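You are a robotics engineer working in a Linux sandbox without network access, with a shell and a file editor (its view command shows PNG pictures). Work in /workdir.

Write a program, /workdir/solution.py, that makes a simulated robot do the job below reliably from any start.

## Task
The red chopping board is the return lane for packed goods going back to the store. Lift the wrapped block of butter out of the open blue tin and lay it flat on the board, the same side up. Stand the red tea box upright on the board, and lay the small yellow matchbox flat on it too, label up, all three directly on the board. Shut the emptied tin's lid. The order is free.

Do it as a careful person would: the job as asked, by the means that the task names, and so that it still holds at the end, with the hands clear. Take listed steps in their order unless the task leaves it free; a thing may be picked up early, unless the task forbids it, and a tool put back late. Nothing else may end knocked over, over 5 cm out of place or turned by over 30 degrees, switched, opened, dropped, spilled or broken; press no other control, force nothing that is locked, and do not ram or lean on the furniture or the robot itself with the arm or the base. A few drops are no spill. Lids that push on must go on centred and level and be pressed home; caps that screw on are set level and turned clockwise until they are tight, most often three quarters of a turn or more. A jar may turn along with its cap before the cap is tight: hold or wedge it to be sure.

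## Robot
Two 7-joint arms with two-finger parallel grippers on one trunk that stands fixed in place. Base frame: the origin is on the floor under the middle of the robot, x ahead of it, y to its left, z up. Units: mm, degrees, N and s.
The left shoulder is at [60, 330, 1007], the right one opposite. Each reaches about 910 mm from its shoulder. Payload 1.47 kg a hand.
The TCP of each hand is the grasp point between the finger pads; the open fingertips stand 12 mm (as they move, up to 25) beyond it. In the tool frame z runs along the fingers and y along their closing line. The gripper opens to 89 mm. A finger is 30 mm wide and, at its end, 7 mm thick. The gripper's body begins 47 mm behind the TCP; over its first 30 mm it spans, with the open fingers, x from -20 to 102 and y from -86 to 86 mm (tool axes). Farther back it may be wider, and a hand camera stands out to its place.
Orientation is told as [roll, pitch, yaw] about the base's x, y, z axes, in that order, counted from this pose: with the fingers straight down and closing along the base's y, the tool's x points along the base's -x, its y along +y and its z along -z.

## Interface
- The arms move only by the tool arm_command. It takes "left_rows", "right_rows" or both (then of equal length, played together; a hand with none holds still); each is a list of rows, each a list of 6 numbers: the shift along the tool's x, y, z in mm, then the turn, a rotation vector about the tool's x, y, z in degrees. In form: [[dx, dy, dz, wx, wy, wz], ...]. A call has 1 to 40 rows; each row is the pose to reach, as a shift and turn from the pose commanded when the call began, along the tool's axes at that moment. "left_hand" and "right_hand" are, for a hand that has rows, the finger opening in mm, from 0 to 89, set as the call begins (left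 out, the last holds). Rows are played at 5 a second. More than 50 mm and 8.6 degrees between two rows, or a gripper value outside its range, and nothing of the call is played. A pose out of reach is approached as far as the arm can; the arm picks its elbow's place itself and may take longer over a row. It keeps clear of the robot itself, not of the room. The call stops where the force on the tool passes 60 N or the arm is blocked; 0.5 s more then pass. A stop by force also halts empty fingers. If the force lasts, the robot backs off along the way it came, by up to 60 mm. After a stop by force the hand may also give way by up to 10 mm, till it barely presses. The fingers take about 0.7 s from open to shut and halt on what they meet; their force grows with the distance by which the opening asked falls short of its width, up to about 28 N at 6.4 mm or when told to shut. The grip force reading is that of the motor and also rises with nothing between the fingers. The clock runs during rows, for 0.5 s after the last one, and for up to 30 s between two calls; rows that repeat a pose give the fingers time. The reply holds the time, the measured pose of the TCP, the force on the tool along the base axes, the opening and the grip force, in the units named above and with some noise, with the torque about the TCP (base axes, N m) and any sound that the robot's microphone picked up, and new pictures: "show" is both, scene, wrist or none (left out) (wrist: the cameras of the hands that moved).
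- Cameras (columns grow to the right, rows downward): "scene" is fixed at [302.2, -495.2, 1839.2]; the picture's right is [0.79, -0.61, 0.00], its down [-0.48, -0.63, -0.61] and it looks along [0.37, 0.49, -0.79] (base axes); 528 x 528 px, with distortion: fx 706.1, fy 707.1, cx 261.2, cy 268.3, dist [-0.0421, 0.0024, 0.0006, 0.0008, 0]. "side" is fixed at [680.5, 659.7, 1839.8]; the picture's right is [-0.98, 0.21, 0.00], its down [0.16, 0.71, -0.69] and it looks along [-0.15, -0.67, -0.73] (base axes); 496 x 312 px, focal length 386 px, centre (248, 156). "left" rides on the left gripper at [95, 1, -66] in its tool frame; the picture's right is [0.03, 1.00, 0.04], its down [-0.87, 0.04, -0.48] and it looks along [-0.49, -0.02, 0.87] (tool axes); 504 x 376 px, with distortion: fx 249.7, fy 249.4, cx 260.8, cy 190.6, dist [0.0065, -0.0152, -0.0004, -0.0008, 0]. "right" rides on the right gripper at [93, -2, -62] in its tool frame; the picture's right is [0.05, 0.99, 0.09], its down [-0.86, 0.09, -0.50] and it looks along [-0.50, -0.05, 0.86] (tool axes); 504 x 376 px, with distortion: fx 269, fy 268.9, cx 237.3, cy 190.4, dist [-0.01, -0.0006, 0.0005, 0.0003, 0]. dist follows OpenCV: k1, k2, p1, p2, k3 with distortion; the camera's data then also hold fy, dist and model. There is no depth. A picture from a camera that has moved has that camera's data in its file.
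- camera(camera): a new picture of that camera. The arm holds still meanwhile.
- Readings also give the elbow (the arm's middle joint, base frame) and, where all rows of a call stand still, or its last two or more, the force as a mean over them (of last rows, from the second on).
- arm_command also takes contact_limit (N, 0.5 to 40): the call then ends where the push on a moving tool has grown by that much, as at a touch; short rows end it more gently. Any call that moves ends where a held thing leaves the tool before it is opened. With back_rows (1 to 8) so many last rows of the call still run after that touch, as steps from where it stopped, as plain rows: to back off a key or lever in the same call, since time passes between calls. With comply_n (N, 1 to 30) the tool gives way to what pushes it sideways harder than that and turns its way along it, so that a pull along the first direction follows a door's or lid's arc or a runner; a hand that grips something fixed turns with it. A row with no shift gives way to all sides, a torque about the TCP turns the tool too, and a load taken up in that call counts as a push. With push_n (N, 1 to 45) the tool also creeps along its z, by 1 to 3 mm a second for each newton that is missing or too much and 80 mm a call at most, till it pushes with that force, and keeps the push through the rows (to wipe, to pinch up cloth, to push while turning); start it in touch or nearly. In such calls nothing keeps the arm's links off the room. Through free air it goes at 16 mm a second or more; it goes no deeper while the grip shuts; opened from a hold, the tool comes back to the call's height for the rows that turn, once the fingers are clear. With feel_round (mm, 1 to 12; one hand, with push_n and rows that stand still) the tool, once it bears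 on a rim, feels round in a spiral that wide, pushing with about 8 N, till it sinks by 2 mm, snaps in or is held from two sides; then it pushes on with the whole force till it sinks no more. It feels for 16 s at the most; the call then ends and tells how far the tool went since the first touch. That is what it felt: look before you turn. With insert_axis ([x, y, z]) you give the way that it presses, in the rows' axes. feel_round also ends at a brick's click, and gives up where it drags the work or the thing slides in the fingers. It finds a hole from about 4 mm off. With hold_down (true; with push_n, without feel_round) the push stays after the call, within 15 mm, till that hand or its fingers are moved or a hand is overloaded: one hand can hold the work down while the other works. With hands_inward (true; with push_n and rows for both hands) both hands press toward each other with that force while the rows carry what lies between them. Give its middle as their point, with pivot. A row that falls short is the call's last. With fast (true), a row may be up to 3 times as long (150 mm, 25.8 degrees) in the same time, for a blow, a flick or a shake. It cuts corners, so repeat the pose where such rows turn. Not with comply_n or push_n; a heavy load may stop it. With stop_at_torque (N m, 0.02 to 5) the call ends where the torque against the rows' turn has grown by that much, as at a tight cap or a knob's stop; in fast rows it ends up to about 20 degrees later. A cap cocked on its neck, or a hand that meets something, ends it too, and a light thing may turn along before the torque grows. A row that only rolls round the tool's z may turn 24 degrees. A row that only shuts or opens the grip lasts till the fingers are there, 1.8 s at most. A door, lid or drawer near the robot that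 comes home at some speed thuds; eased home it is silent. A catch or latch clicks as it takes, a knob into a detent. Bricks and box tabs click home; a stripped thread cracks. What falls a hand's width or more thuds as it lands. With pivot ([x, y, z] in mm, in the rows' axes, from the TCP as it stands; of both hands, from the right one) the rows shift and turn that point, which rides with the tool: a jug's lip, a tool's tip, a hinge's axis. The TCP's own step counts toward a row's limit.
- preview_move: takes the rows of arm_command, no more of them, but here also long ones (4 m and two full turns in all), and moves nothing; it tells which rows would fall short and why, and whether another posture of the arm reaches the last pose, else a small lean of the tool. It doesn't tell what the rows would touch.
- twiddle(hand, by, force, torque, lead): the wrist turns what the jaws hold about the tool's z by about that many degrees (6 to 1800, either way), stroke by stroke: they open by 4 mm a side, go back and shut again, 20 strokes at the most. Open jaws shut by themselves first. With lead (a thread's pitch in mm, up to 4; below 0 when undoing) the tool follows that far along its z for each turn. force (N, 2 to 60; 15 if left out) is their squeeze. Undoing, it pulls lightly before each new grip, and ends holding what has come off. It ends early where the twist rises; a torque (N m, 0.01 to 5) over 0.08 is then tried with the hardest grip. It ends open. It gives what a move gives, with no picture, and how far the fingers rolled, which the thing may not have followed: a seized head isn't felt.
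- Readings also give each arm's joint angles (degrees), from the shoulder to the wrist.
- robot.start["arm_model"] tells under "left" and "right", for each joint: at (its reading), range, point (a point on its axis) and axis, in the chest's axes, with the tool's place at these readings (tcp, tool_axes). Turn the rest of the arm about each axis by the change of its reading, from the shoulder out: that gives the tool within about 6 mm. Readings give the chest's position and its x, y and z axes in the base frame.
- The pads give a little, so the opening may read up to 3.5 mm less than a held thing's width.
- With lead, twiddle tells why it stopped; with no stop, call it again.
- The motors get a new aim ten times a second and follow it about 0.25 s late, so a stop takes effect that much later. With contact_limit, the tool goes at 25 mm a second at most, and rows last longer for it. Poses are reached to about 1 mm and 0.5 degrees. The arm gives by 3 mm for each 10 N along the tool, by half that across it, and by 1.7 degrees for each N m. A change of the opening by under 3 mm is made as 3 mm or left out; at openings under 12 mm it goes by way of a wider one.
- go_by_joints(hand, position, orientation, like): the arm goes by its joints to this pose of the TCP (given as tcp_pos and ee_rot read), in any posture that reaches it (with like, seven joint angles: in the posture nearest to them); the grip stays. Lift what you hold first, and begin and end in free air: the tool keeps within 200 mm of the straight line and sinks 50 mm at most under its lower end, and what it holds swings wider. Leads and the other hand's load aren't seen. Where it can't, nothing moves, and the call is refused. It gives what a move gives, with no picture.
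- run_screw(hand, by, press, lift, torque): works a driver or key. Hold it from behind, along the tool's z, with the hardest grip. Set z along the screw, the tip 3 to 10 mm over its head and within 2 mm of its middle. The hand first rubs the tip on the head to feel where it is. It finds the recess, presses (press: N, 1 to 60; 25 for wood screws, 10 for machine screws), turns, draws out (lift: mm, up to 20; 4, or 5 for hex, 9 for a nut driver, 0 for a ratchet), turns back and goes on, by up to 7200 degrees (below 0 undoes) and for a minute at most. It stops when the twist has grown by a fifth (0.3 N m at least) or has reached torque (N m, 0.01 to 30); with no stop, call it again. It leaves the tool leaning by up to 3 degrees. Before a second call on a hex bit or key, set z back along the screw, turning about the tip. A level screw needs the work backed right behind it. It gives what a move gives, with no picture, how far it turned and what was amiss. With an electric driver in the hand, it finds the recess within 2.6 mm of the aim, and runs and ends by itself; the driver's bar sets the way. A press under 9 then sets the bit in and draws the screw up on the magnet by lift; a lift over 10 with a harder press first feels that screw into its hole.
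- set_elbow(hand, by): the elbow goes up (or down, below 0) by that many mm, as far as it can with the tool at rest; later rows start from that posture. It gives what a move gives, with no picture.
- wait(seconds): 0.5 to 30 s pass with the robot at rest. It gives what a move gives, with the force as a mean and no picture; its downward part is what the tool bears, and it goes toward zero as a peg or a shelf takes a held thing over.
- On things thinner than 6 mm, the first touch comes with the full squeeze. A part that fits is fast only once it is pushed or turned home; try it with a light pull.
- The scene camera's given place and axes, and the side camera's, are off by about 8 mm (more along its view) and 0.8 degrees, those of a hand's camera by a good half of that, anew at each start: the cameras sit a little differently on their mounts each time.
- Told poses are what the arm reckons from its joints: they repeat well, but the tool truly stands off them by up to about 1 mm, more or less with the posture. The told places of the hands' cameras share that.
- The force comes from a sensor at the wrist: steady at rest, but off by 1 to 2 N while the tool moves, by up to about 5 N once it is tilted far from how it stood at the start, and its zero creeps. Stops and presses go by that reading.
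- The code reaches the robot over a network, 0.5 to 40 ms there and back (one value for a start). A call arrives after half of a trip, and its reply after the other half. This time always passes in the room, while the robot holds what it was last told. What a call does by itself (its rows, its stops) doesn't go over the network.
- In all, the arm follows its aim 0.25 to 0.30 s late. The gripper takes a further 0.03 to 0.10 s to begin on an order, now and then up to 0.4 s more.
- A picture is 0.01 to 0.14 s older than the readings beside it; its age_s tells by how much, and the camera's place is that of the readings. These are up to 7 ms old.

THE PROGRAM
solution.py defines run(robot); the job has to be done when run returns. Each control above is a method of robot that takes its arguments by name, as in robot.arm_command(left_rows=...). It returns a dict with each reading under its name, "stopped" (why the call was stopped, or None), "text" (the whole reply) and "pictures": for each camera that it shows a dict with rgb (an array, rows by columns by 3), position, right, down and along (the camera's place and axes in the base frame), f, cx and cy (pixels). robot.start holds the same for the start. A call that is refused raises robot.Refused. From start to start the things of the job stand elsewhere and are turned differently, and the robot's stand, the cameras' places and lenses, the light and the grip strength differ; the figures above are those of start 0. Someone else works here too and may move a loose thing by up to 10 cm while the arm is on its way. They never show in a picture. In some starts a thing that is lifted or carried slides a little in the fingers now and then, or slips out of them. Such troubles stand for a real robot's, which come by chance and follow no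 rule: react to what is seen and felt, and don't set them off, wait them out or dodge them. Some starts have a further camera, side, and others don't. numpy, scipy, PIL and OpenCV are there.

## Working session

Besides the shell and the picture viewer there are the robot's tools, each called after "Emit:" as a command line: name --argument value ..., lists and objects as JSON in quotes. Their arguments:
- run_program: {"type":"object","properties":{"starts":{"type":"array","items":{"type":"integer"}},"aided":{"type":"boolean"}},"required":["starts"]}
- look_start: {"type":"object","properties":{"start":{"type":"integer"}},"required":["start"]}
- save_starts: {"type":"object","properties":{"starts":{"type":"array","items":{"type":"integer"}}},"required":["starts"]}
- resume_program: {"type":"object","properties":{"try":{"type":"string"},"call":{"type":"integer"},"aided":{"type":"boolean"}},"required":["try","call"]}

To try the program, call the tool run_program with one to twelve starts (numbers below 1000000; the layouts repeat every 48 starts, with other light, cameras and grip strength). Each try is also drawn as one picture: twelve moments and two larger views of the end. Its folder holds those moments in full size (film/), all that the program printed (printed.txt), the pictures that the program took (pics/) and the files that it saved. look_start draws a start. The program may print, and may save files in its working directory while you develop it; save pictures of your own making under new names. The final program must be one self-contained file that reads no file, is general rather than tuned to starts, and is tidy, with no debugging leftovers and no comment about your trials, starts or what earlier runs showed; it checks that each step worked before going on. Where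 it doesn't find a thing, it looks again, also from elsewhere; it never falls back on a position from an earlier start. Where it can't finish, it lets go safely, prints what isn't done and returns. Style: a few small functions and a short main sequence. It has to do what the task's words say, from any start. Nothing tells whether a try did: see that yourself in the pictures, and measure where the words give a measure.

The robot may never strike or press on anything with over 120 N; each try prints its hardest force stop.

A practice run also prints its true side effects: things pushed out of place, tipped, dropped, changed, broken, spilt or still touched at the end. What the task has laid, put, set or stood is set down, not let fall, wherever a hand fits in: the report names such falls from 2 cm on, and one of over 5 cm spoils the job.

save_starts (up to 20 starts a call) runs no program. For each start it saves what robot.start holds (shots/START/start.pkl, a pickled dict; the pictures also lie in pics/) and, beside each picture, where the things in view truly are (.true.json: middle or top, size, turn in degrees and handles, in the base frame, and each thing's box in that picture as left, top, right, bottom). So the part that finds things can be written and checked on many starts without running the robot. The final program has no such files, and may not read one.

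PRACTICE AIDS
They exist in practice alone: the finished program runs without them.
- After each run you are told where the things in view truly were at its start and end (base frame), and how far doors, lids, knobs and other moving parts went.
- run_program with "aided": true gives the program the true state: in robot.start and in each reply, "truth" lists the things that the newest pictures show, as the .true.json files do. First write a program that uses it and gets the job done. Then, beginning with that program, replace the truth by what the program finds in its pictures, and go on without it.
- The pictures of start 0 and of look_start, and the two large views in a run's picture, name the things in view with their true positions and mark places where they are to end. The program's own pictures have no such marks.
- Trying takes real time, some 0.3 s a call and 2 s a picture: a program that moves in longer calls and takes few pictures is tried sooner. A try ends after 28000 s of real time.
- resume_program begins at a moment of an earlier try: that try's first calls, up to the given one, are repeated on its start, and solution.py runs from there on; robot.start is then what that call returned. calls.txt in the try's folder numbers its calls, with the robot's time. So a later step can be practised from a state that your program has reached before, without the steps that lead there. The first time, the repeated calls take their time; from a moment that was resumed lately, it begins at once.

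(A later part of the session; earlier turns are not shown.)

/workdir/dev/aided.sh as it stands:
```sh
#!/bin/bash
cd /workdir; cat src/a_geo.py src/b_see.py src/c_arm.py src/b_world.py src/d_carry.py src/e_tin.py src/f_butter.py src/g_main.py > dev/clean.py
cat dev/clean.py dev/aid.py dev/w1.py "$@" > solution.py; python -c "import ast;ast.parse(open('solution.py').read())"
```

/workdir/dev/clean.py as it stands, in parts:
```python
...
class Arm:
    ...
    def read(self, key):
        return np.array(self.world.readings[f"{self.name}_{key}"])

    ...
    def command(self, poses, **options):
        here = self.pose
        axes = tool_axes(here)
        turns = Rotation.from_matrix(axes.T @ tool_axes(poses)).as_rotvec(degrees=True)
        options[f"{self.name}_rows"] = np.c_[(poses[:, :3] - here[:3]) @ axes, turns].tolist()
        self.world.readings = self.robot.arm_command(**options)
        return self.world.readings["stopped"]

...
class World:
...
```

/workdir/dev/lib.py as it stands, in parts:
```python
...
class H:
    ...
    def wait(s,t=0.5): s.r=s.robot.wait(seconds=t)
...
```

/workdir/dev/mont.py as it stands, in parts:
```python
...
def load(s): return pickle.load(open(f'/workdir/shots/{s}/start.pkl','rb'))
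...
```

View /workdir/runs/054_start51/m.png

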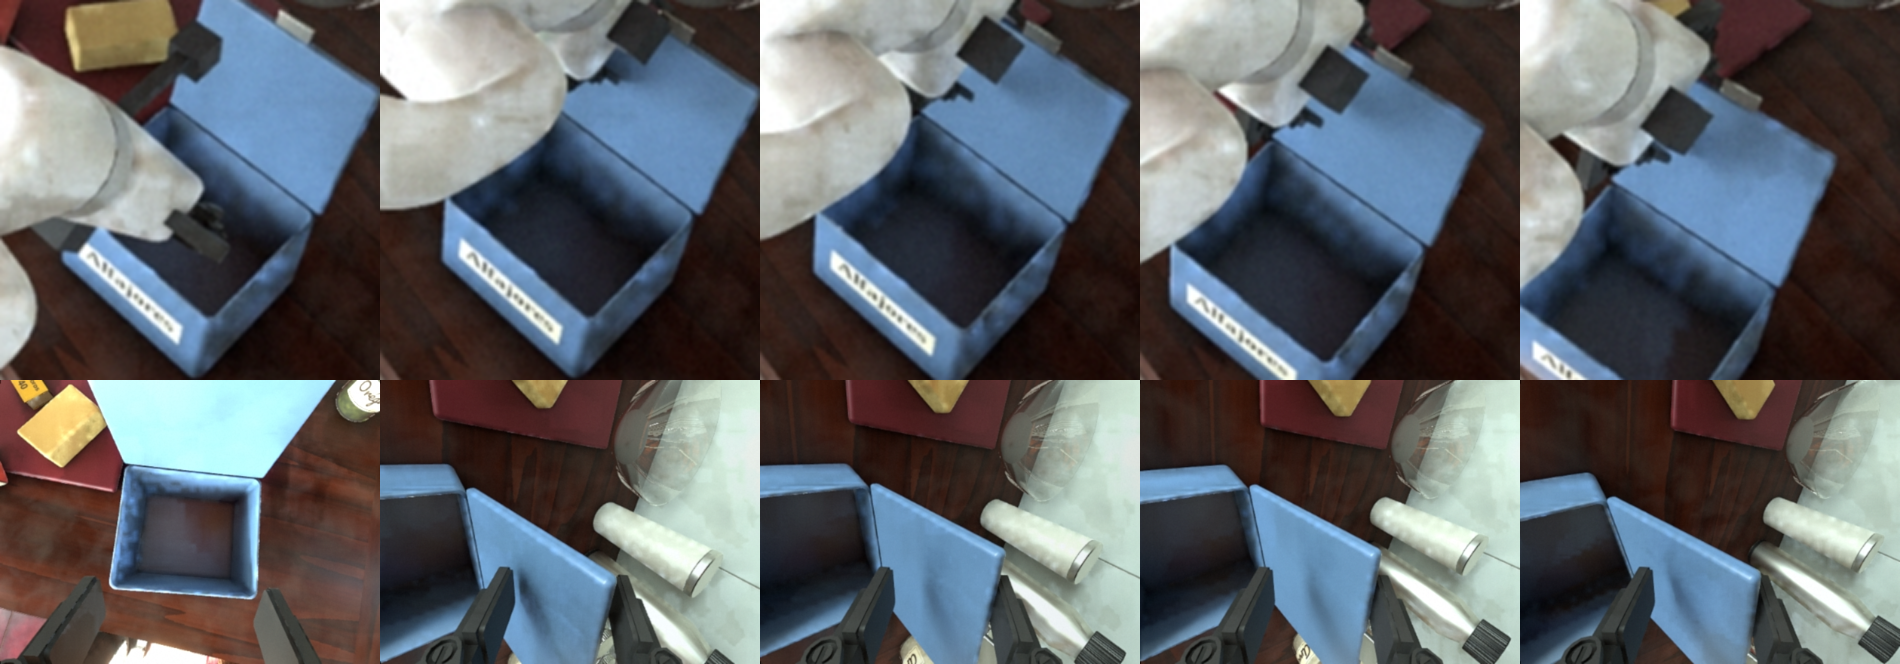

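```bash
cd /workdir; cat > dev/gg.py <<'E'
import pickle,sys
d,h,a,b=sys.argv[1:5]; M=[m for m in pickle.load(open(f'/workdir/runs/{d}/moves.pkl','rb')) if int(a)<=m[0]<=int(b)]; z=None
for k,r in M:
    w,f,p=r[h+'_grip_width'],r[h+'_gripper_force'],r[h+'_tcp_pos'][2]
    if w>56.5 and f<0.6: print('.',end=''); continue
    if z is None or abs(p-z)>3: print(' [%d z%.0f p%.0f fz%.1f]'%(k,p,r[h+'_ee_rot'][1],r[h+'_ft_force'][2]),end='')
    z=p; print(' %.1f/%.1f%s'%(w,f,'!' if r['stopped'] else ''),end='')
print()
E
python dev/gg.py 052_start52 right 125 205; python dev/gg.py 052_start52 left 200 290; echo; python dev/gg.py 052_start57 right 85 135;  python dev/gg.py 052_start57 left 125 204;echo; python dev/gg.py 052_start60 right 120 190; python dev/gg.py 052_start63 left 180 260
```

```text
.... [129 z952 p1 fz-0.3] 67.5/0.8 57.3/0.9. 56.9/1.0 53.4/4.7! 52.6/3.0 52.6/2.7... 51.9/5.1 51.9/4.3 51.9/4.9... 52.3/6.5 51.9/4.7 51.9/4.6 [148 z1008 p0 fz-0.6] 49.9/0.0!............................. [188 z948 p2 fz-0.5] 53.4/3.0! 49.9/17.4 49.9/17.4 49.9/16.5 [192 z1062 p2 fz-4.7] 49.9/16.6 [193 z1043 p2 fz-4.2] 49.5/16.2 [194 z977 p2 fz-4.7] 49.5/16.7 [195 z944 p2 fz-2.4] 49.5/17.1! 49.5/16.4!.......
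......... [212 z945 p30 fz1.0] 53.0/2.1 53.0/2.6 53.0/2.7... 51.9/4.8 51.9/4.4 51.9/4.7... 52.3/3.4 52.3/3.2 52.3/3.2... 51.5/5.7 51.5/5.0 51.5/5.4 [233 z990 p30 fz0.5] 48.8/0.1!................. [261 z945 p30 fz0.5] 53.0/2.6 53.0/2.8 53.0/2.6... 52.3/4.0! 51.9/3.1 51.9/3.0... 52.6/3.5! 51.9/4.2 51.9/4.3... 51.1/5.5 51.1/5.1 51.1/5.2 [282 z991 p30 fz0.2] 48.8/0.1!....

.. [88 z1052 p-0 fz-0.1] 46.8/0.0 [89 z970 p-0 fz0.1] 46.8/0.1! 46.8/0.1! 46.8/0.0 46.8/0.1 [93 z1054 p0 fz-0.6] 46.4/0.1 [94 z1090 p34 fz-0.9] 46.8/0.1......... [105 z949 p4 fz0.4] 52.4/2.1 52.8/1.7 52.4/1.3 56.4/0.1 56.4/0.0 56.4/0.1 51.6/2.4 51.6/3.2 51.6/2.7 56.4/0.1 56.4/0.0 56.4/0.0 51.6/2.6 51.6/2.8 51.6/2.1... 50.8/4.4 50.8/4.5 50.8/4.3 [126 z1063 p4 fz-3.0] 50.4/3.2 [127 z979 p4 fz-2.7] 50.4/3.9 [128 z945 p4 fz-2.0] 50.4/4.3! 50.4/3.9!.....
................. [145 z940 p30 fz0.7] 52.4/1.5 52.4/0.9 52.4/1.8 56.4/0.1 56.4/0.1 56.4/0.1 51.6/2.9 51.6/2.9 51.6/3.1 56.4/0.1 56.4/0.1 56.4/0.1 52.0/2.3! 51.6/1.1 51.6/0.7 56.4/0.0 56.4/0.1 56.4/0.0 50.4/2.3 50.4/2.0 50.4/2.1... 51.2/3.0! 50.0/0.1 50.0/0.6 50.0/0.3... 50.4/0.5 50.4/0.9 50.4/0.4... 48.0/1.4 48.0/1.4 48.0/2.0... 50.0/0.2! 50.0/0.1 50.0/0.0... 48.8/2.9! 48.0/1.0 48.0/1.4 [197 z935 p30 fz-1.9] 48.0/1.6! 48.0/1.5! 48.0/0.8! 48.0/2.0!....

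.. [122 z956 p-7 fz0.5] 52.8/2.2 52.8/2.1 52.8/2.2... 52.0/2.3 52.0/2.7 52.0/2.5... 52.0/2.6 52.0/2.0 52.0/2.5... 51.6/3.2 51.6/3.7 51.6/3.3 56.4/0.2 56.4/0.1 56.4/0.0 51.2/3.8 51.2/4.5 51.2/4.1... 51.6/2.8 51.6/3.3 51.6/3.3... 50.8/5.2 50.8/5.0 50.8/5.4 [161 z1070 p-7 fz-3.5] 50.8/4.7 [162 z985 p-7 fz-3.1] 50.8/4.6 [163 z952 p-7 fz-1.8] 50.8/5.0! 50.8/5.2!.......................
............ [195 z936 p15 fz0.4] 52.5/1.4 52.5/1.1 52.5/1.7 56.4/0.0 56.4/0.1 56.4/0.1 50.7/3.0 50.7/2.7 50.7/2.5... 51.5/1.9 51.5/2.2 51.5/2.3... 50.7/2.9 50.7/3.3 50.7/3.0... 51.2/3.0 51.2/3.0 51.2/3.2... 51.2/3.0 51.2/3.0 51.2/2.9... 50.7/4.6 50.7/3.9 50.4/4.2 [234 z981 p15 fz-2.7] 50.4/4.0 50.4/3.2 [236 z948 p15 fz-1.7] 50.4/3.4! 50.4/3.6!...................
```

```bash
cd /workdir; python - <<'E'
import pickle
for d,h in (('052_start52','left'),('052_start57','left')):
    M=[m for m in pickle.load(open(f'/workdir/runs/{d}/moves.pkl','rb')) if m[0]>0]
    print([(k,round(r['time_s']-a['time_s'],1),r['stopped'][11:16],r['stopped'][30:50]) for (_,a),(k,r) in zip(M,M[1:]) if r['stopped'] and 56<a[h+'_grip_width']<58][:9])
E
cat > dev/x7.py <<'E'
def _run(robot):
    w=World(robot); arm=w.arms[0]; p0=arm.pose
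    def go(o,n=5,poses=None,**k):
        arm.opening=o; arm.command(np.array([arm.pose]*n if poses is None else poses),left_hand=o,**k); return '!' if w.readings['stopped'] else ''
    def test(label,start,o,N=10,**k):
        out=[]
        for i in range(N):
            go(70,3)
            if start!=70: go(start,3)
            s=go(o,**k); a=arm.read('gripper_force'); w.readings=robot.wait(seconds=0.6); b=arm.read('gripper_force')
            out.append('%s%s%.1f/%.1f'%(s,'(%.0f)'%a if abs(a-b)>1.5 else '',arm.read('grip_width'),b))
        print(label,start,o,*out,flush=True)
    test('',57,51); test('',70,51); test('',54,51); test('',57,53); test('',57,49); test('',54,49); test('',89,49,n=8); test('',57,47)
    test('comply',57,51,comply_n=2); go(77)
E
dev/aided.sh dev/x7.py
```

```text
[(267, 2.4, 'row 5', 'the held thing left '), (273, 2.0, 'row 5', 'the held thing left '), (316, 1.8, 'row 5', 'the held thing left '), (365, 2.0, 'row 5', 'the held thing left '), (420, 2.0, 'row 5', 'the held thing left '), (606, 1.7, 'row 5', 'the held thing left ')]
[(157, 1.6, 'row 5', 'the held thing left '), (169, 1.5, 'row 5', 'the held thing left '), (188, 1.7, 'row 5', 'the held thing left '), (194, 1.4, 'row 5', 'the held thing left ')]
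```

Emit:
resume_program --try "052_start52" --call 211 --aided true

```text
start 52: the program ran to its end; ended at 950 s after 351 calls; force stops 0; side effects: biscuit tin was pushed out of place; picture: runs/055_start52/film.png
truly, at the start (base frame, mm): butter middle [760.0, -139.0, 927.0], turned 44.0 degrees; chopping board middle [777.0, 186.0, 911.0], turned -175.0 degrees; tea box middle [595.0, -167.0, 965.0], turned 76.0 degrees; matchbox middle [519.0, 172.0, 913.0], turned 54.0 degrees; pantry tin lid middle [821.0, -131.0, 1072.0], turned to 88.6 degrees (shut 0.0, open 105.0); matchbox tray middle [519.0, 172.0, 910.0], slid to 0.0 (shut 0.0, open 38.0)
truly, at the end (base frame, mm): butter middle [613.0, 53.0, 923.0], turned -175.0 degrees; chopping board middle [777.0, 185.0, 911.0], turned -175.0 degrees; tea box middle [743.0, 307.0, 977.0], turned -175.0 degrees; matchbox middle [739.0, 172.0, 925.0], turned -10.0 degrees; pantry tin lid middle [718.0, -131.0, 1070.0], turned to 101.8 degrees (shut 0.0, open 105.0); pantry tin middle [637.0, -132.0, 955.0], turned -90.0 degrees; matchbox tray middle [739.0, 172.0, 922.0], slid to -0.0 (shut 0.0, open 38.0); biscuit pack middle [623.0, 136.0, 614.0], turned -96.0 degrees; snack tub middle [666.0, 89.0, 595.0], turned -86.0 degrees; glass bowl middle [984.0, 33.0, 955.0], turned -106.0 degrees; mate cup middle [537.0, 468.0, 952.0], turned 129.0 degrees; thermos flask middle [904.0, -249.0, 1042.0], turned -150.0 degrees
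truly, parts that move: pantry tin lid turns from 0 (shut) to 105 (open) degrees: 88.6 at the start, 88.6 to 101.8 on the way, 101.8 at the end; matchbox tray slides from 0 (shut) to 38 (open) mm: 0 at the start, 0 to 0 on the way, -0 at the end
 57 51 52.3/3.3 51.9/3.3 !52.3/3.7 !52.3/2.9 !52.3/3.3 !51.9/2.9 51.5/4.0 52.3/3.2 !51.5/3.7 51.9/3.1
 70 51 !(0)52.3/2.5 !51.5/4.0 51.9/3.4 51.5/4.3 51.9/2.9 !51.9/2.7 51.5/4.4 51.9/3.4 !51.9/3.4 !51.9/3.5
 54 51 !(4)51.9/2.9 !51.5/4.7 !(3)53.0/0.1 !(0)49.5/18.1 !(0)51.9/3.3 !52.3/2.6 !(1)51.9/3.4 !(0)49.5/17.6 !(0)52.3/3.3 !(0)50.7/17.2
 57 53 !(0)52.6/1.9 !53.4/0.3 53.0/1.1 !52.6/1.7 !(0)52.6/1.7 53.0/0.9 !52.6/1.4 53.4/0.8 !(0)53.0/1.7 !53.4/1.1
 57 49 51.1/6.1 51.1/6.1 51.1/5.9 51.1/6.2 50.7/6.8 50.7/7.4 50.7/7.6 50.7/7.9 50.7/7.1 50.7/7.1
 54 49 51.1/5.9 51.1/5.8 51.1/6.0 51.1/5.8 50.7/6.3 51.1/5.7 51.1/6.1 51.1/5.8 51.1/5.9 51.1/5.9
 89 49 50.7/7.1 50.7/7.1 50.7/6.8 50.7/7.4 50.7/7.6 50.7/7.3 50.7/7.0 50.7/7.9 50.7/7.3 50.7/7.4
 57 47 49.9/11.4 49.9/12.0 49.9/11.4 49.9/11.4 49.9/11.7 49.9/11.5 49.9/11.2 49.9/11.5 49.9/11.8 49.9/11.6
comply 57 51 52.3/2.3 !(0)51.9/2.8 !(3)54.2/0.1 51.9/2.7 !(2)49.1/17.4 !51.9/3.6 !(2)56.6/0.0 51.5/3.3 51.9/3.0 !51.9/2.9
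t=950 calls 351
```

```bash
cd /workdir && wc -l src/*.py && cat src/a_geo.py src/b_see.py
```

```text
  210 src/a_geo.py
  178 src/b_see.py
   76 src/b_world.py
  184 src/c_arm.py
  130 src/d_carry.py
  123 src/e_tin.py
  215 src/f_butter.py
   75 src/g_main.py
 1191 total
"""Lays the butter, the tea box and the matchbox on the chopping board and shuts the tin.

Things are boxes of known size, found by fitting their outlines to pictures. A pose of a hand is
[x, y, z, roll, pitch, heading]: the heading points to the side that carries the camera, and with a
positive pitch the fingers point that way too. Units are mm, degrees and N.
"""
from contextlib import suppress
from dataclasses import dataclass, replace
from functools import lru_cache, partial
from itertools import islice, product

import cv2
import numpy as np
from scipy.spatial.transform import Rotation

SIZES = {"board": (240, 360, 12), "tin": (130, 150, 100), "lid": (134, 152, 4),
         "tea box": (140, 70, 120), "matchbox": (55, 38, 16), "butter": (100, 55, 36), "cup": (86, 86, 95)}
GOODS = {"tea box": 120, "matchbox": -5, "butter": -95}  # their places along the board, away from the tin
HOLDS = {"tea box": 5, "matchbox": 10, "butter": 5.4}  # grip forces that hold them without crushing them
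WALL, FLOOR = 3, 4  # thickness of the tin's walls and of its bottom
SHELF = 420  # free height under the shelf
OPEN = 89
LIFT = 45  # how high things are carried
UP = np.array([0, 0, 1.0])
CORNERS = np.array(list(product((-0.5, 0.5), repeat=3)))
EDGES = np.array([(i, i + bit) for bit in (4, 2, 1) for i in range(8) if not i & bit])
rng = np.random.default_rng(0)


class Trouble(Exception):
    """A step did not go as planned."""


# ---------------------------------------------------------------- geometry

def wrap(angle, period=360):
    return (angle + period / 2) % period - period / 2


def direction(angle):
    angle = np.radians(angle)
    return np.stack([np.cos(angle), np.sin(angle), 0 * angle], -1)


def bearing(vector):
    return np.degrees(np.arctan2(vector[..., 1], vector[..., 0]))


def rotation(roll, pitch, yaw):
    angles = np.stack(np.broadcast_arrays(roll, pitch, yaw), -1).astype(float)
    turn = Rotation.from_euler("xyz", angles.reshape(-1, 3), degrees=True)
    return turn.as_matrix().reshape(angles.shape + (3,))


def tool_axes(pose):
    return rotation(-pose[..., 3], -pose[..., 4], pose[..., 5]) * [1, -1, -1]


def make_pose(position, roll, pitch, heading):
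    return np.stack(np.broadcast_arrays(*np.moveaxis(position, -1, 0), roll, pitch, heading), -1)


def shifted(pose, shift):
    return pose + np.concatenate([shift, 0 * shift], -1)


def backed(pose, distance):
    """The pose drawn back along the fingers."""
    return shifted(pose, -distance * tool_axes(pose)[..., 2])


def from_above(poses, height):
    """Ways that come straight down to the poses."""
    return np.stack([shifted(poses, UP * height), poses], -2)


def grid(*values):
    return np.array(list(product(*values)), float).T


def trace(points, spacing):
    """Points along a polyline, at most that far apart."""
    points = np.array(points, float)
    return np.concatenate([np.linspace(a, b, int(np.linalg.norm(b - a) / spacing) + 2)
                           for a, b in zip(points, points[1:])])


@dataclass
class Box:
    """A box, or an array of boxes. Pitch raises its -x end. The tin is hollow and the cup is round."""
    centre: np.ndarray
    yaw: float
    size: tuple
    pitch: float = 0
    name: str = ""

    @property
    def axes(self):
        return rotation(0, self.pitch, self.yaw)

    @property
    def top(self):
        return self.centre[..., 2] + self.size[2] / 2

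    def point(self, x, y, z=0):
        local = np.stack(np.broadcast_arrays(x, y, z), -1)
        return self.centre + (self.axes @ local[..., None])[..., 0]

    def local(self, points):
        return (points - self.centre) @ self.axes

    def pick(self, index):
        return replace(self, centre=self.centre[index], yaw=self.yaw[index])

    def corners(self):
        return self.centre[..., None, :] + (CORNERS * self.size) @ self.axes.swapaxes(-1, -2)

    def offset(self, other):
        """The greatest distance between corresponding corners."""
        return np.linalg.norm(self.corners() - other.corners(), axis=-1).max()

    def edge_points(self, count=7):
        ends = self.corners()[..., EDGES, :]
        points = np.linspace(ends[..., 0, :], ends[..., 1, :], count, axis=-2)
        return points.reshape(points.shape[:-3] + (-1, 3))

    def distance(self, points):
        x, y, z = np.moveaxis(np.abs(self.local(points)) - np.divide(self.size, 2), -1, 0)
        side = np.maximum(x, y)
        if self.name == "cup":
            side = np.hypot(x + self.size[0] / 2, y + self.size[1] / 2) - self.size[0] / 2
        if self.name == "tin":
            side = np.maximum(side, 0.7 * (x + y) + 4)  # the corners are rounded
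            side = np.abs(side + WALL / 2) - WALL / 2
        return np.maximum(side, z)


def lid_point(tin, angle, radius, above):
    """A point at that radius from the hinge and that far above the outside of the lid."""
    hinge = Box(tin.point(tin.size[0] / 2, 0, tin.size[2] / 2 + 2), tin.yaw, (0, 0, 0), angle)
    return hinge.point(-radius, 0, above + 2)


def lid_box(tin, angle):
    return Box(lid_point(tin, angle, tin.size[0] / 2, -2), tin.yaw, SIZES["lid"], angle)


def linkage(opening):
    """Angle of the finger links, and how far the fingertips stand beyond the TCP."""
    swing = np.arcsin((opening / 2 - 9) / 55)
    return swing, 55 * np.cos(swing) - 30


@lru_cache(None)
def hand_shape(opening):
    """Points on the edges of the fingers, palm, camera and wrist, in tool axes."""
    swing, tip = linkage(opening)
    y = opening / 2
    knuckle = (7, 35 + 54 * np.sin(swing + 0.41), 54 * np.cos(swing + 0.41) - 91)
    both_sides = [
        trace([(15, 13, -76), (15.5, y, tip - 45), (15.5, y, tip), (0, y, tip), (0, y + 7, tip),
               (15.5, y + 7, tip), (15.5, y + 7, tip - 8), (15.5, y + 13.3, tip - 8), (0, y + 13.3, tip - 8)], 5),
        trace([(15.5, y + 13.3, tip - 8), (15.5, y + 13.3, tip - 40), (13, y + 33, tip - 58), knuckle, (7, 45, -97)], 5),
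        trace([(20, 0, -47), (20, 50, -47), (0, 50, -47)], 6),
        trace([(20, 50, -47), (28, 50, -100)], 6),
        trace([(45, 0, -150), (45, 0, -290), (32, 32, -290), (32, 32, -150), (0, 45, -150),
               (0, 45, -290)], 50)]
    one_side = [trace([(35, 14, -100), (66, 16, -72), (90, 16, -59), (108, 16, -85), (35, 14, -125)], 9),
                trace([(-33, 15, -78), (-57, 15, -78), (-57, 15, -115)], 15)]
    half = np.concatenate(both_sides + [part * [-1, 1, 1] for part in both_sides] + one_side)
    return np.unique(np.concatenate([half, half * [1, -1, 1]]), axis=0)


def clearance(poses, shape, obstacles):
    """For each pose, the least distance from a shape in tool axes to the obstacles."""
    points = poses[..., None, :3] + shape @ tool_axes(poses).swapaxes(-1, -2)
    return np.min([box.distance(points).min(-1) for box in obstacles], axis=0)


def is_clear(ways, shape, obstacles, margin):
    """For each way (an array of poses), whether the shape keeps that margin at all its poses."""
    clear = np.ones(len(ways), bool)
    for points in (shape[::11], shape):
        left = np.flatnonzero(clear)
        for first in range(0, len(left), 50):
            batch = left[first:first + 50]
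            clear[batch] = clearance(ways[batch], points, obstacles).min(1) > margin
    return clear


def tips_at(point, roll, pitch, heading, opening):
    """The pose that puts the point midway between the fingertips there."""
    return backed(make_pose(point, roll, pitch, heading), linkage(opening)[1])


def carried(poses, box, goals):
    """The poses that stand to the goals as the given ones stand to the box."""
    position = goals.point(*np.moveaxis(box.local(poses[..., :3]), -1, 0))
    return make_pose(position, poses[..., 3], poses[..., 4], poses[..., 5] + goals.yaw - box.yaw)


def room(boxes, obstacles):
    points = boxes.edge_points()
    return np.min([box.distance(points).min(-1) for box in obstacles], axis=0)


def inset(boxes, frame):
    """How far the boxes lie within the sides of the frame."""
    return (np.divide(frame.size, 2) - abs(frame.local(boxes.corners())))[..., :2].min((-1, -2))



# ---------------------------------------------------------------- seeing
# A colour is (lightness, red against green, green against blue), all three as logarithms.

COLOURS = {"board": ((3.9, 0.45, -0.3), (6, 1.3, 0.3)), "tea box": ((4.3, 0.45, -0.25), (6, 1.4, 0.6)),
           "tin": ((0, -0.8, -0.6), (6, -0.05, -0.05)), "matchbox": ((4.1, -0.15, 0.45), (6, 0.4, 1.6)),
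           "butter": ((4.1, -0.2, 0.12), (6, 0.5, 0.65)), "finger": ((0, -0.2, -0.15), (4.9, 0.2, 0.2))}
OUTLINES = {"tea box": (132, 65, 120), "butter": (98, 54, 36), "matchbox": (55, 38, 1)}  # what shows of them
SURE = {"board": 0.45, "tin": 0.5, "tea box": 0.55, "matchbox": 0.75, "butter": 0.65}  # least scores
BLURS = (10, 5, 2.5, 1)


class View:
    """A picture without its distortion. Given the arm, it corrects the camera's place and hides the fingers."""

    def __init__(self, picture, arm=None):
        self.focus, self.position, self.exact = picture["f"], np.array(picture["position"], float), bool(arm)
        lens = np.array([[self.focus, 0, picture["cx"]], [0, picture.get("fy", self.focus), picture["cy"]], UP])
        self.matrix = lens @ [picture["right"], picture["down"], picture["along"]]
        rgb = cv2.undistort(np.float32(picture["rgb"]) + 8, lens, np.array(picture.get("dist", [0.0] * 5)))
        hidden = np.uint8(rgb.min(-1) < 7)
        if arm:
            pose, shape = arm.pose, hand_shape(arm.opening)
            self.position += tool_axes(pose) @ arm.camera_shift
            for side in (1, -1):
                finger = shape[(side * shape[:, 1] > 0) & (shape[:, 2] > -70) & (abs(shape[:, 0]) < 16)]
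                pixels = self.project(pose[:3] + finger @ tool_axes(pose).T)
                cv2.fillConvexPoly(hidden, cv2.convexHull(np.int32(np.c_[pixels.real, pixels.imag])), 1)
        self.layers = {}
        for blur in BLURS:
            red, green, blue = cv2.split(np.log(cv2.GaussianBlur(rgb, (0, 0), blur).clip(8)))
            self.layers[blur] = cv2.merge([np.maximum(red, blue), red - green, green - blue])
            self.layers[blur][cv2.dilate(hidden, np.ones((7, 7))) > 0] = np.nan

    def project(self, points):
        """Pixels as complex numbers."""
        u, v, depth = np.moveaxis((points - self.position) @ self.matrix.T, -1, 0)
        return (u + 1j * v) / np.maximum(depth, 1)

    def colour(self, pixels, blur):
        pixels = pixels.astype(np.complex64)
        return cv2.remap(self.layers[blur], pixels.real, pixels.imag, cv2.INTER_LINEAR, borderValue=[np.nan] * 3)

    def spots(self, name, height):
        """The points at that height that show the thing's colour."""
        v, u = np.nonzero(likeness(self.layers[2.5], name) > 0.7)
        rays = np.c_[u, v, np.ones(len(u))] @ np.linalg.inv(self.matrix).T
        return self.position + rays * (height - self.position[2]) / np.minimum(rays[:, 2:], -1e-6)

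    def support(self, boxes, name, blur, edges=True, unseen=0.7):
        """From 0 to 1, how well the outlines of the boxes follow borders with the thing's colour inside."""
        eye = ((self.position - boxes.centre)[:, None] @ boxes.axes) * CORNERS[EDGES].sum(1)
        outline = edges & ((eye > np.divide(boxes.size, 2)).sum(-1) == 1)
        pixels = self.project(boxes.edge_points(5 + int(14 / blur))).reshape(*outline.shape, -1)[outline]
        owner, pieces = np.nonzero(outline)[0], np.diff(pixels) + 1e-6
        middles, normals = pixels[:, 1:] - pieces / 2, 1j * pieces / abs(pieces)
        normals *= (blur + 1) * np.sign(((middles - self.project(boxes.centre)[owner, None]) / normals).real)
        inside = self.colour(middles - normals, blur)
        change = (inside - self.colour(middles + normals, blur)) / [0.3, 0.2, 0.2]
        if name not in ("tin", "finger"):
            change[..., 0] = change[..., 0].clip(0)  # the other things are lighter than what they lie on
        contrast = (change ** 2).sum(-1)
        weight = np.minimum(abs(pieces), 30) * np.where(np.isnan(contrast), unseen, 1)
        alike = np.nan_to_num(likeness(inside, name) / 0.75, nan=1)
        if name == "butter":  # its pale wrapper may glare white
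            alike[(inside[..., 0] > 5.5) & (abs(inside[..., 1:]).sum(-1) < 0.1)] = 1
        total, border, colour = (np.bincount(owner, np.nansum(weight * value, 1), len(eye))
                                 for value in (1, contrast / (contrast + 1), alike))
        return border / (total + 1e-6) * np.minimum(colour / (total + 1e-6), 1) ** 2


def likeness(colours, name):
    low, high = np.float32(COLOURS[name])
    light, red, green = np.moveaxis(np.maximum(low - colours, colours - high), -1, 0)
    return np.clip(1 - np.maximum(light / 0.5, np.maximum(red, green) / 0.2), 0, 1)


def climb(score, seeds, step, blurs):
    """Improves the seeds by ever smaller random steps in ever sharper pictures. Returns the best and its score."""
    for blur in blurs:
        for shrink in (1, 0.7, 0.5, 0.3):
            noise = rng.normal(size=(len(seeds), 500 // len(seeds), len(step)))
            noise[:, 0] = 0
            trials = seeds[:, None] + noise * step * blur * shrink
            scores = score(trials.reshape(-1, len(step)), blur).reshape(len(seeds), -1)
            seeds = trials[np.arange(len(seeds)), scores.argmax(1)]
        seeds = seeds[np.argsort(-scores.max(1))[:int(2 * blur)]]
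    return seeds[0], scores.max()


def camera_shift(shots):
    """How far a hand camera sits from its told place, from views of the open fingers and the hand's poses."""
    def score(shifts, blur):
        return sum(view.support(Box(pose[:3] + ([0, y, -8] - shifts) @ tool_axes(pose).T, pose[5], (30, 7, 40), -pose[4]),
                                "finger", blur) for view, pose in shots for y in (-48, 48))

    return climb(score, rng.normal(0, 4, (30, 3)), np.full(3, 0.5), BLURS[1:])[0]


def resting(world, name, places):
    """Boxes at the places (x, y, yaw), on the counter or on what lies there."""
    centre = np.insert(places[..., :2], 2, world.counter + SIZES[name][2] / 2, -1)
    if name in GOODS:
        for under, height in ((world.things["board"], SIZES["board"][2]), (world.things["tin"], FLOOR)):
            centre[..., 2] += height * (2 * abs(under.local(centre)) < under.size)[..., :2].all(-1)
    return Box(centre, places[..., 2], SIZES[name], name=name)


def match(world, view, name, places, blur):
    """Scores for places (x, y, yaw, angle of the lid) of a thing, a little higher where it was seen last."""
    boxes = resting(world, name, places)
    if name == "tin":
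        angle = places[:, 3].clip(0, world.lid_limit)
        lid = view.support(lid_box(boxes, angle), name, blur, CORNERS[EDGES[:, 0], 0] < 0, 0.01)
        boxes.centre[angle < 5, 2] += 5
        score = 0.6 * view.support(boxes, name, blur) + np.where(angle < 45, 0.25, 0.4) * lid
    else:
        size = OUTLINES.get(name, boxes.size)
        score = view.support(Box(boxes.point(0, 0, (boxes.size[2] - size[2]) / 2), boxes.yaw, size), name, blur)
    if name in world.things:
        known = world.things[name]
        change = np.c_[(boxes.centre - known.centre)[:, :2], wrap(boxes.yaw - known.yaw, 180)] / [25, 25, 15]
        score += 0.3 / (1 + (change ** 2).sum(1))
    return score


def likely_spots(world, view, name):
    """Points with the thing's colour that lie in the work area and do not belong to a larger thing."""
    spots = view.spots(name, world.counter + SIZES[name][2])
    spots = spots[(spots[:, 0] > 0) & (np.hypot(spots[:, 0], abs(spots[:, 1]) - 330) < 950)]
    if "board" in world.things:
        spots = spots[(abs(world.things["board"].local(spots) + [130, 0, 0]) < [300, 550, 200]).all(1)]
    if name in ("matchbox", "butter"):
        for other in world.things.keys() & {"tin", "tea box", "cup"}:
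            spots = spots[world.things[other].distance(np.linspace(spots, view.position, 50)[:20]).min(0) > 5]
    if name == "butter" and not world.butter_lifted:
        spots = spots[abs(world.things["tin"].local(spots)).max(1) < 80]
    return spots


def fit(world, view, name):
    """The place where the thing fits best into a view, and its score."""
    spots, size, score = likely_spots(world, view, name), SIZES[name], partial(match, world, view, name)
    if len(spots) == 0:
        return np.zeros(4), 0
    pixel = np.median(np.linalg.norm(spots - view.position, axis=1)) / view.focus
    blurs = [blur for blur in BLURS if blur <= max(size[1] / pixel / 10, 2.5)]
    seeds = np.c_[rng.choice(spots, 5000)[:, :2], rng.uniform((-90, -30), (90, 105), (5000, 2))]
    seeds[:, 2] += bearing(seeds)
    if name in world.things:
        seeds[:300, :3] = rng.normal([*world.things[name].centre[:2], world.things[name].yaw], [6, 6, 3], (300, 3))
    seeds = seeds[np.argsort(-score(seeds, blurs[0]))[:800]]
    distinct = np.unique(np.round(seeds / [size[1] / 3, size[1] / 3, 30, 90]), axis=0, return_index=True)[1]
    return climb(score, seeds[np.sort(distinct)[:30]], pixel * np.array([0.8, 0.8, 100 / max(size), 1.5]), blurs)


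def consensus(world, views, name):
    """The place on which the views agree most, taken from an exact view if there is one, and its score."""
    places, scores = map(np.array, zip(*(fit(world, view, name) for view in views)))
    votes = (scores - 0.3).clip(0) * [1 if view.exact else 0.4 for view in views]
    best = np.argmax(votes + (np.linalg.norm(places[:, None, :2] - places[:, :2], axis=2) < 55) @ votes)
    return places[best], scores[best]


def find_cup(world, views):
    """The cup that stands among the things, found by its bright rim, or None."""
    points = world.things["board"].point(*np.mgrid[-400:100:2, -550:550:2], SIZES["cup"][2] - 6)
    ring, votes = cv2.circle(np.zeros((41, 41), np.float32), (20, 20), 17, 1), 0
    for view in views:
        colour = view.colour(view.project(points), 1)
        pale = np.nan_to_num(colour[..., 0] - abs(colour[..., 1:]).sum(-1), nan=6)
        ridges = cv2.morphologyEx(pale, cv2.MORPH_TOPHAT, np.ones((9, 9))).clip(0, 0.8)
        rings = (cv2.filter2D(ridges, -1, ring / ring.sum()) - cv2.blur(ridges, (17, 17)) - 0.2).clip(0)
        votes += rings if view.exact else 0.5 * cv2.dilate(rings, np.ones((25, 25)))
    rim = points.reshape(-1, 3)[votes.argmax()]
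    world.cupvotes=votes.max()
    return resting(world, "cup", np.r_[rim[:2], 0]) if votes.max() > 0.15 else None
```

```bash
cd /workdir && cat src/c_arm.py src/b_world.py
```

```text
# ---------------------------------------------------------------- arms

def steps(way, speed=35):
    """One pose for each row along the waypoints. Going down is slow, to keep any knock soft."""
    poses = []
    for a, b in zip(way, way[1:]):
        count = max(np.linalg.norm((b - a)[:3]) / speed, (a[2] - b[2]) / 9, abs(b - a)[3:].sum() / 7)
        poses.extend(np.linspace(a, b, int(count) + 2)[1:])
    return np.array(poses)


class Arm:
    def __init__(self, world, name):
        self.world, self.robot, self.name = world, world.robot, name
        self.side = 1 if name == "left" else -1
        self.shoulder = np.array([60, 330 * self.side, 1007])
        self.opening = OPEN
        self.load = None  # points on the held thing, in tool axes
        self.finger_views, self.camera_shift = [], np.zeros(3)

    def read(self, key):
        return np.array(self.world.readings[f"{self.name}_{key}"])

    @property
    def pose(self):
        """The measured pose, its heading counted the way the last joint is wound."""
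        pose = np.r_[self.read("tcp_pos"), self.read("ee_rot") + [0, 0, 180]]
        wound = bearing(self.wrist(pose)) + self.side * self.read("joint angles")[6]
        pose[5] = wound + wrap(pose[5] - wound)
        return pose

    def wrist(self, poses):
        return backed(poses, 247)[..., :3] - self.shoulder

    def unwound(self, ways):
        """The same ways with headings that begin within the range of the last joint."""
        first = ways[..., :1, :]
        twist = first[..., 5] - bearing(self.wrist(first))
        return ways + (wrap(twist) - twist)[..., None] * np.eye(6)[5]

    def slack(self, poses):
        """How far (mm or degrees) the poses lie within the arm's limits."""
        wrist = self.wrist(poses)
        along = (wrist * tool_axes(poses)[..., 2]).sum(-1)
        across = np.sqrt((wrist ** 2).sum(-1) - along ** 2) - 76
        return np.min([642 - np.hypot(along, across), np.hypot(wrist[..., 0], wrist[..., 1]) - 150,
                       wrist[..., 0] - 30, 178 - abs(poses[..., 5] - bearing(wrist))], axis=0)

    def clear_ways(self, ways, opening, obstacles, margin, cost=0):
        """Yields cost, index and poses of the ways that are in reach and clear, the cheapest first."""
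        ways = self.unwound(ways)
        slack = self.slack(ways).min(1)
        cost = cost - np.minimum(slack, 30)
        order = np.flatnonzero(slack > 0)[np.argsort(cost[slack > 0])]
        for batch in np.array_split(order, len(order) // 100 + 1):
            for index in batch[is_clear(ways[batch], hand_shape(opening), obstacles, margin)]:
                if is_clear(steps(ways[index], 10)[None], hand_shape(opening), obstacles, margin):
                    yield cost[index], index, ways[index]

    def best_way(self, *arguments):
        for found in self.clear_ways(*arguments):
            return found
        raise Trouble(f"the {self.name} hand has no room or reach")

    def command(self, poses, **options):
        here = self.pose
        axes = tool_axes(here)
        turns = Rotation.from_matrix(axes.T @ tool_axes(poses)).as_rotvec(degrees=True)
        options[f"{self.name}_rows"] = np.c_[(poses[:, :3] - here[:3]) @ axes, turns].tolist()
        self.world.readings = self.robot.arm_command(**options)
        return self.world.readings["stopped"]

    def move(self, *way, speed=35):
        """Goes through the waypoints, and raises Trouble if the hand does not get there."""
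        poses = steps([self.pose, *way], speed)
        for first in range(0, len(poses), 24):
            part = poses[first:first + 24]
            stopped = self.command(part)
            miss = self.pose - part[-1]
            if stopped or np.linalg.norm(miss[:3]) > 10 or abs(wrap(miss[3:])).max() > 5:
                raise Trouble(stopped or f"the {self.name} hand did not reach its pose")

    def feel(self, goal, limit=3):
        """Goes straight to the goal but stops at a touch. Returns the distance that was left."""
        for _ in range(6):
            here = self.pose
            poses = steps([here, goal], 5)
            stopped = self.command(poses[:40], contact_limit=limit)
            if np.linalg.norm((self.pose - here)[:3]) < 1.5 if stopped else len(poses) <= 40:
                break
        return np.linalg.norm((self.pose - goal)[:3])

    def grip(self, opening):
        if opening != self.opening:
            self.opening = opening
            self.command(np.array([self.pose] * 5), **{f"{self.name}_hand": opening})

    def grip_force(self):
        """The force of the grip once it has settled."""
        forces = [self.read("gripper_force")]
        while len(forces) < 3 or np.ptp(forces[-3:]) > 2 and len(forces) < 9:
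            self.world.readings = self.robot.wait(seconds=0.7)
            forces.append(self.read("gripper_force"))
        return np.mean(forces[-3:])

    def raise_elbow(self):
        """Keeps the forearm off the counter."""
        lack = self.shoulder[2] + 250 - self.read("elbow")[2]
        if lack > 75:
            with suppress(self.robot.Refused):
                self.world.readings = self.robot.set_elbow(hand=self.name, by=float(lack))

    def rise(self, height):
        self.move(shifted(self.pose, UP * height), speed=15)

    def retreat(self, length):
        """Goes straight up or back along the fingers, whichever leaves more room."""
        ways = np.linspace(self.pose, [shifted(self.pose, UP * length), backed(self.pose, length)], 8, axis=1)
        space = clearance(ways, hand_shape(self.opening), self.world.obstacles()).clip(max=10)
        self.move(ways[space.sum(1).argmax(), -1], speed=15)

    def travel(self, goal, obstacles, opening=None):
        """Goes to the goal by the shortest of many ways that is in reach and clear of the obstacles."""
        start, goal = ends = np.r_[[self.pose], self.unwound(goal[None])]
        shape = hand_shape(self.opening)
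        shape = shape if self.load is None else np.r_[shape, self.load]
        obstacles = obstacles + [arm.body() for arm in self.world.arms if arm is not self]
        margins = np.minimum((20, 8), clearance(ends, shape, obstacles).min() - 1)
        slack = min(0, self.slack(ends).min() - 1)
        detour = rng.uniform(0, 0.5, (600, 2, 1)) * (ends[::-1] - ends)
        detour[..., :3] += rng.uniform([-220, -180, 0], [60, 180, 260], (600, 2, 3))
        detour[::2, :, 2] = 0
        vias = ends + np.linspace(0, 1, 600)[:, None, None] * detour
        floor = self.world.counter + 190 * (self.load is None and np.linalg.norm((goal - start)[:2]) > 120)
        vias[::3, :, 2] = np.maximum(vias[::3, :, 2], floor)
        ways = np.array([[start, *pair, goal] for pair in vias])
        lengths = np.linalg.norm(np.diff(ways[..., :3], axis=1) * [1, 1, 4], axis=2).sum(1)
        for margin, way in product(margins, ways[np.lexsort((lengths, vias[..., 2].min(1) < floor))]):
            poses = steps(way, 15)
            if self.slack(poses).min() > slack and is_clear(poses[None], shape, obstacles, margin):
                self.move(*way[1:], speed=35 if self.load is None else 20)
                self.raise_elbow()
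                return self.grip(self.opening if opening is None else opening)
        raise Trouble(f"no clear way for the {self.name} hand")

    def park(self):
        goal = np.array([430, 350 * self.side, 1240, 0, 45, -15 * self.side])
        if np.linalg.norm(self.pose - goal) > 10:
            self.travel(goal, self.world.obstacles(), OPEN)

    def take_over(self):
        """Sends the other hand out of the way."""
        for arm in self.world.arms:
            if arm is not self:
                arm.park()

    def body(self):
        """A box round the hand, for the other arm to keep clear of."""
        pose = self.pose
        return Box(pose[:3] + tool_axes(pose) @ [25, 0, -135], pose[5], (170, 180, 330), -pose[4])

    def look(self):
        picture = self.world.picture(self.name)
        if self.opening == OPEN and len(self.finger_views) < 5:
            self.finger_views.append((View(picture), self.pose))
            self.camera_shift = camera_shift(self.finger_views)
        return View(picture, self)

    def spot(self, name):
        """Finds a thing with the hand's camera. Returns how far it is from where it was expected."""
        return self.world.locate(name, [self.look()])


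def best_arm(world, ways, obstacles, margin, cost):
    """The arm that has the cheapest clear way with open fingers, and that way. The other arm makes room."""
    options = [(price, arm, way) for arm in world.arms
               for price, _, way in islice(arm.clear_ways(ways, OPEN, obstacles, margin, cost), 1)]
    if not options:
        raise Trouble("no hand has room or reach")
    _, arm, way = min(options, key=lambda option: option[0] + np.linalg.norm(option[1].wrist(option[2][0])) / 20)
    arm.take_over()
    return arm, way


# ---------------------------------------------------------------- what is known of the room

class World:
    def __init__(self, robot):
        self.robot, self.readings = robot, robot.start
        self.arms = [Arm(self, "left"), Arm(self, "right")]
        self.counter = 900  # the usual height of a kitchen counter, until it has been touched
        self.things = {"counter": Box((self.counter - 500) * UP, 0, (4000, 4000, 1000))}
        self.tin_home = None  # where the tin stood before it was touched
        self.lid_limit = 105  # how far the lid may be open
        self.butter_lifted = False
        self.set_down = set()  # the goods that a hand has set down where they are
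        self.views = []

    def obstacles(self, *without):
        return [box for name, box in self.things.items() if name not in without]

    def picture(self, camera):
        return self.robot.camera(camera=camera)["pictures"][camera]

    def locate(self, name, views):
        """Finds a thing in the views. Returns how far it is from where it was expected."""
        place, score = consensus(self, views, name)
        if score < SURE[name]:
            raise Trouble(f"the {name} is not to be seen")
        box = resting(self, name, place)
        expected = self.things.get(name, box)
        self.things[name] = replace(box, yaw=expected.yaw + wrap(box.yaw - expected.yaw, 180))
        if name == "tin":
            self.things["lid"] = lid_box(box, place[3].clip(0, self.lid_limit))
        return self.things[name].offset(expected)

    def look_over(self, place):
        """Adds a view of a place (x, y, yaw) and its surroundings, from a little elsewhere each time."""
        back, turn = rng.uniform((0, -35), (380, 35), (150, 2)).T
        heading = turn + (self.things["board"].yaw if "board" in self.things else place[2])
        position = np.r_[place[:2], self.counter + 370] - back[:, None] * direction(heading)
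        ways = from_above(make_pose(position, 0, 15 + back / 10, heading), 1)
        arm, way = best_arm(self, ways, self.obstacles(), 40, abs(back - 330) / 5 + abs(turn) / 3)
        arm.travel(way[0], self.obstacles(), OPEN)
        self.views.append(arm.look())

    def search(self, name):
        """Looks where the views so far suggest a thing, and then elsewhere until it is found."""
        place, _ = consensus(self, self.views, name)
        for angle in rng.permutation(range(-60, 61, 20)):
            with suppress(Trouble):
                self.look_over(place)
                return self.locate(name, self.views)
            place = np.r_[600 * direction(angle)[:2], angle]
        raise Trouble(f"the {name} is nowhere to be seen")

    def survey(self):
        self.views = [View(self.picture(camera)) for camera in self.robot.start["pictures"]]
        for name in ("tin", "board", "tea box", "matchbox"):
            self.search(name)
        self.locate_all()

    def locate_all(self):
        for name in ("tin", "board", "tea box", "matchbox"):
            self.locate(name, self.views)
        tin, board = self.things["tin"], self.things["board"]
        if cup := find_cup(self, self.views):
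            self.things["cup"] = cup
        try:
            self.locate("butter", self.views)
        except Trouble:  # the walls of the tin may hide it; it is looked for there before it is taken
            if self.things["lid"].pitch < 45:
                raise
            self.things["butter"] = resting(self, "butter", np.r_[tin.centre[:2], tin.yaw])
        foot = np.r_[(self.tin_home or tin).centre[:2], self.counter]  # the shelf begins about over the tin
        yaw = board.yaw + np.clip(wrap(bearing(board.point(-50, 0) - foot) - 90 - board.yaw, 180), -12, 12)
        self.things.setdefault("shelf", Box(foot + 300 * direction(yaw) + (SHELF + 300) * UP, yaw, (600, 2000, 600)))
        self.things["counter"].centre[2] = self.counter - 500
```

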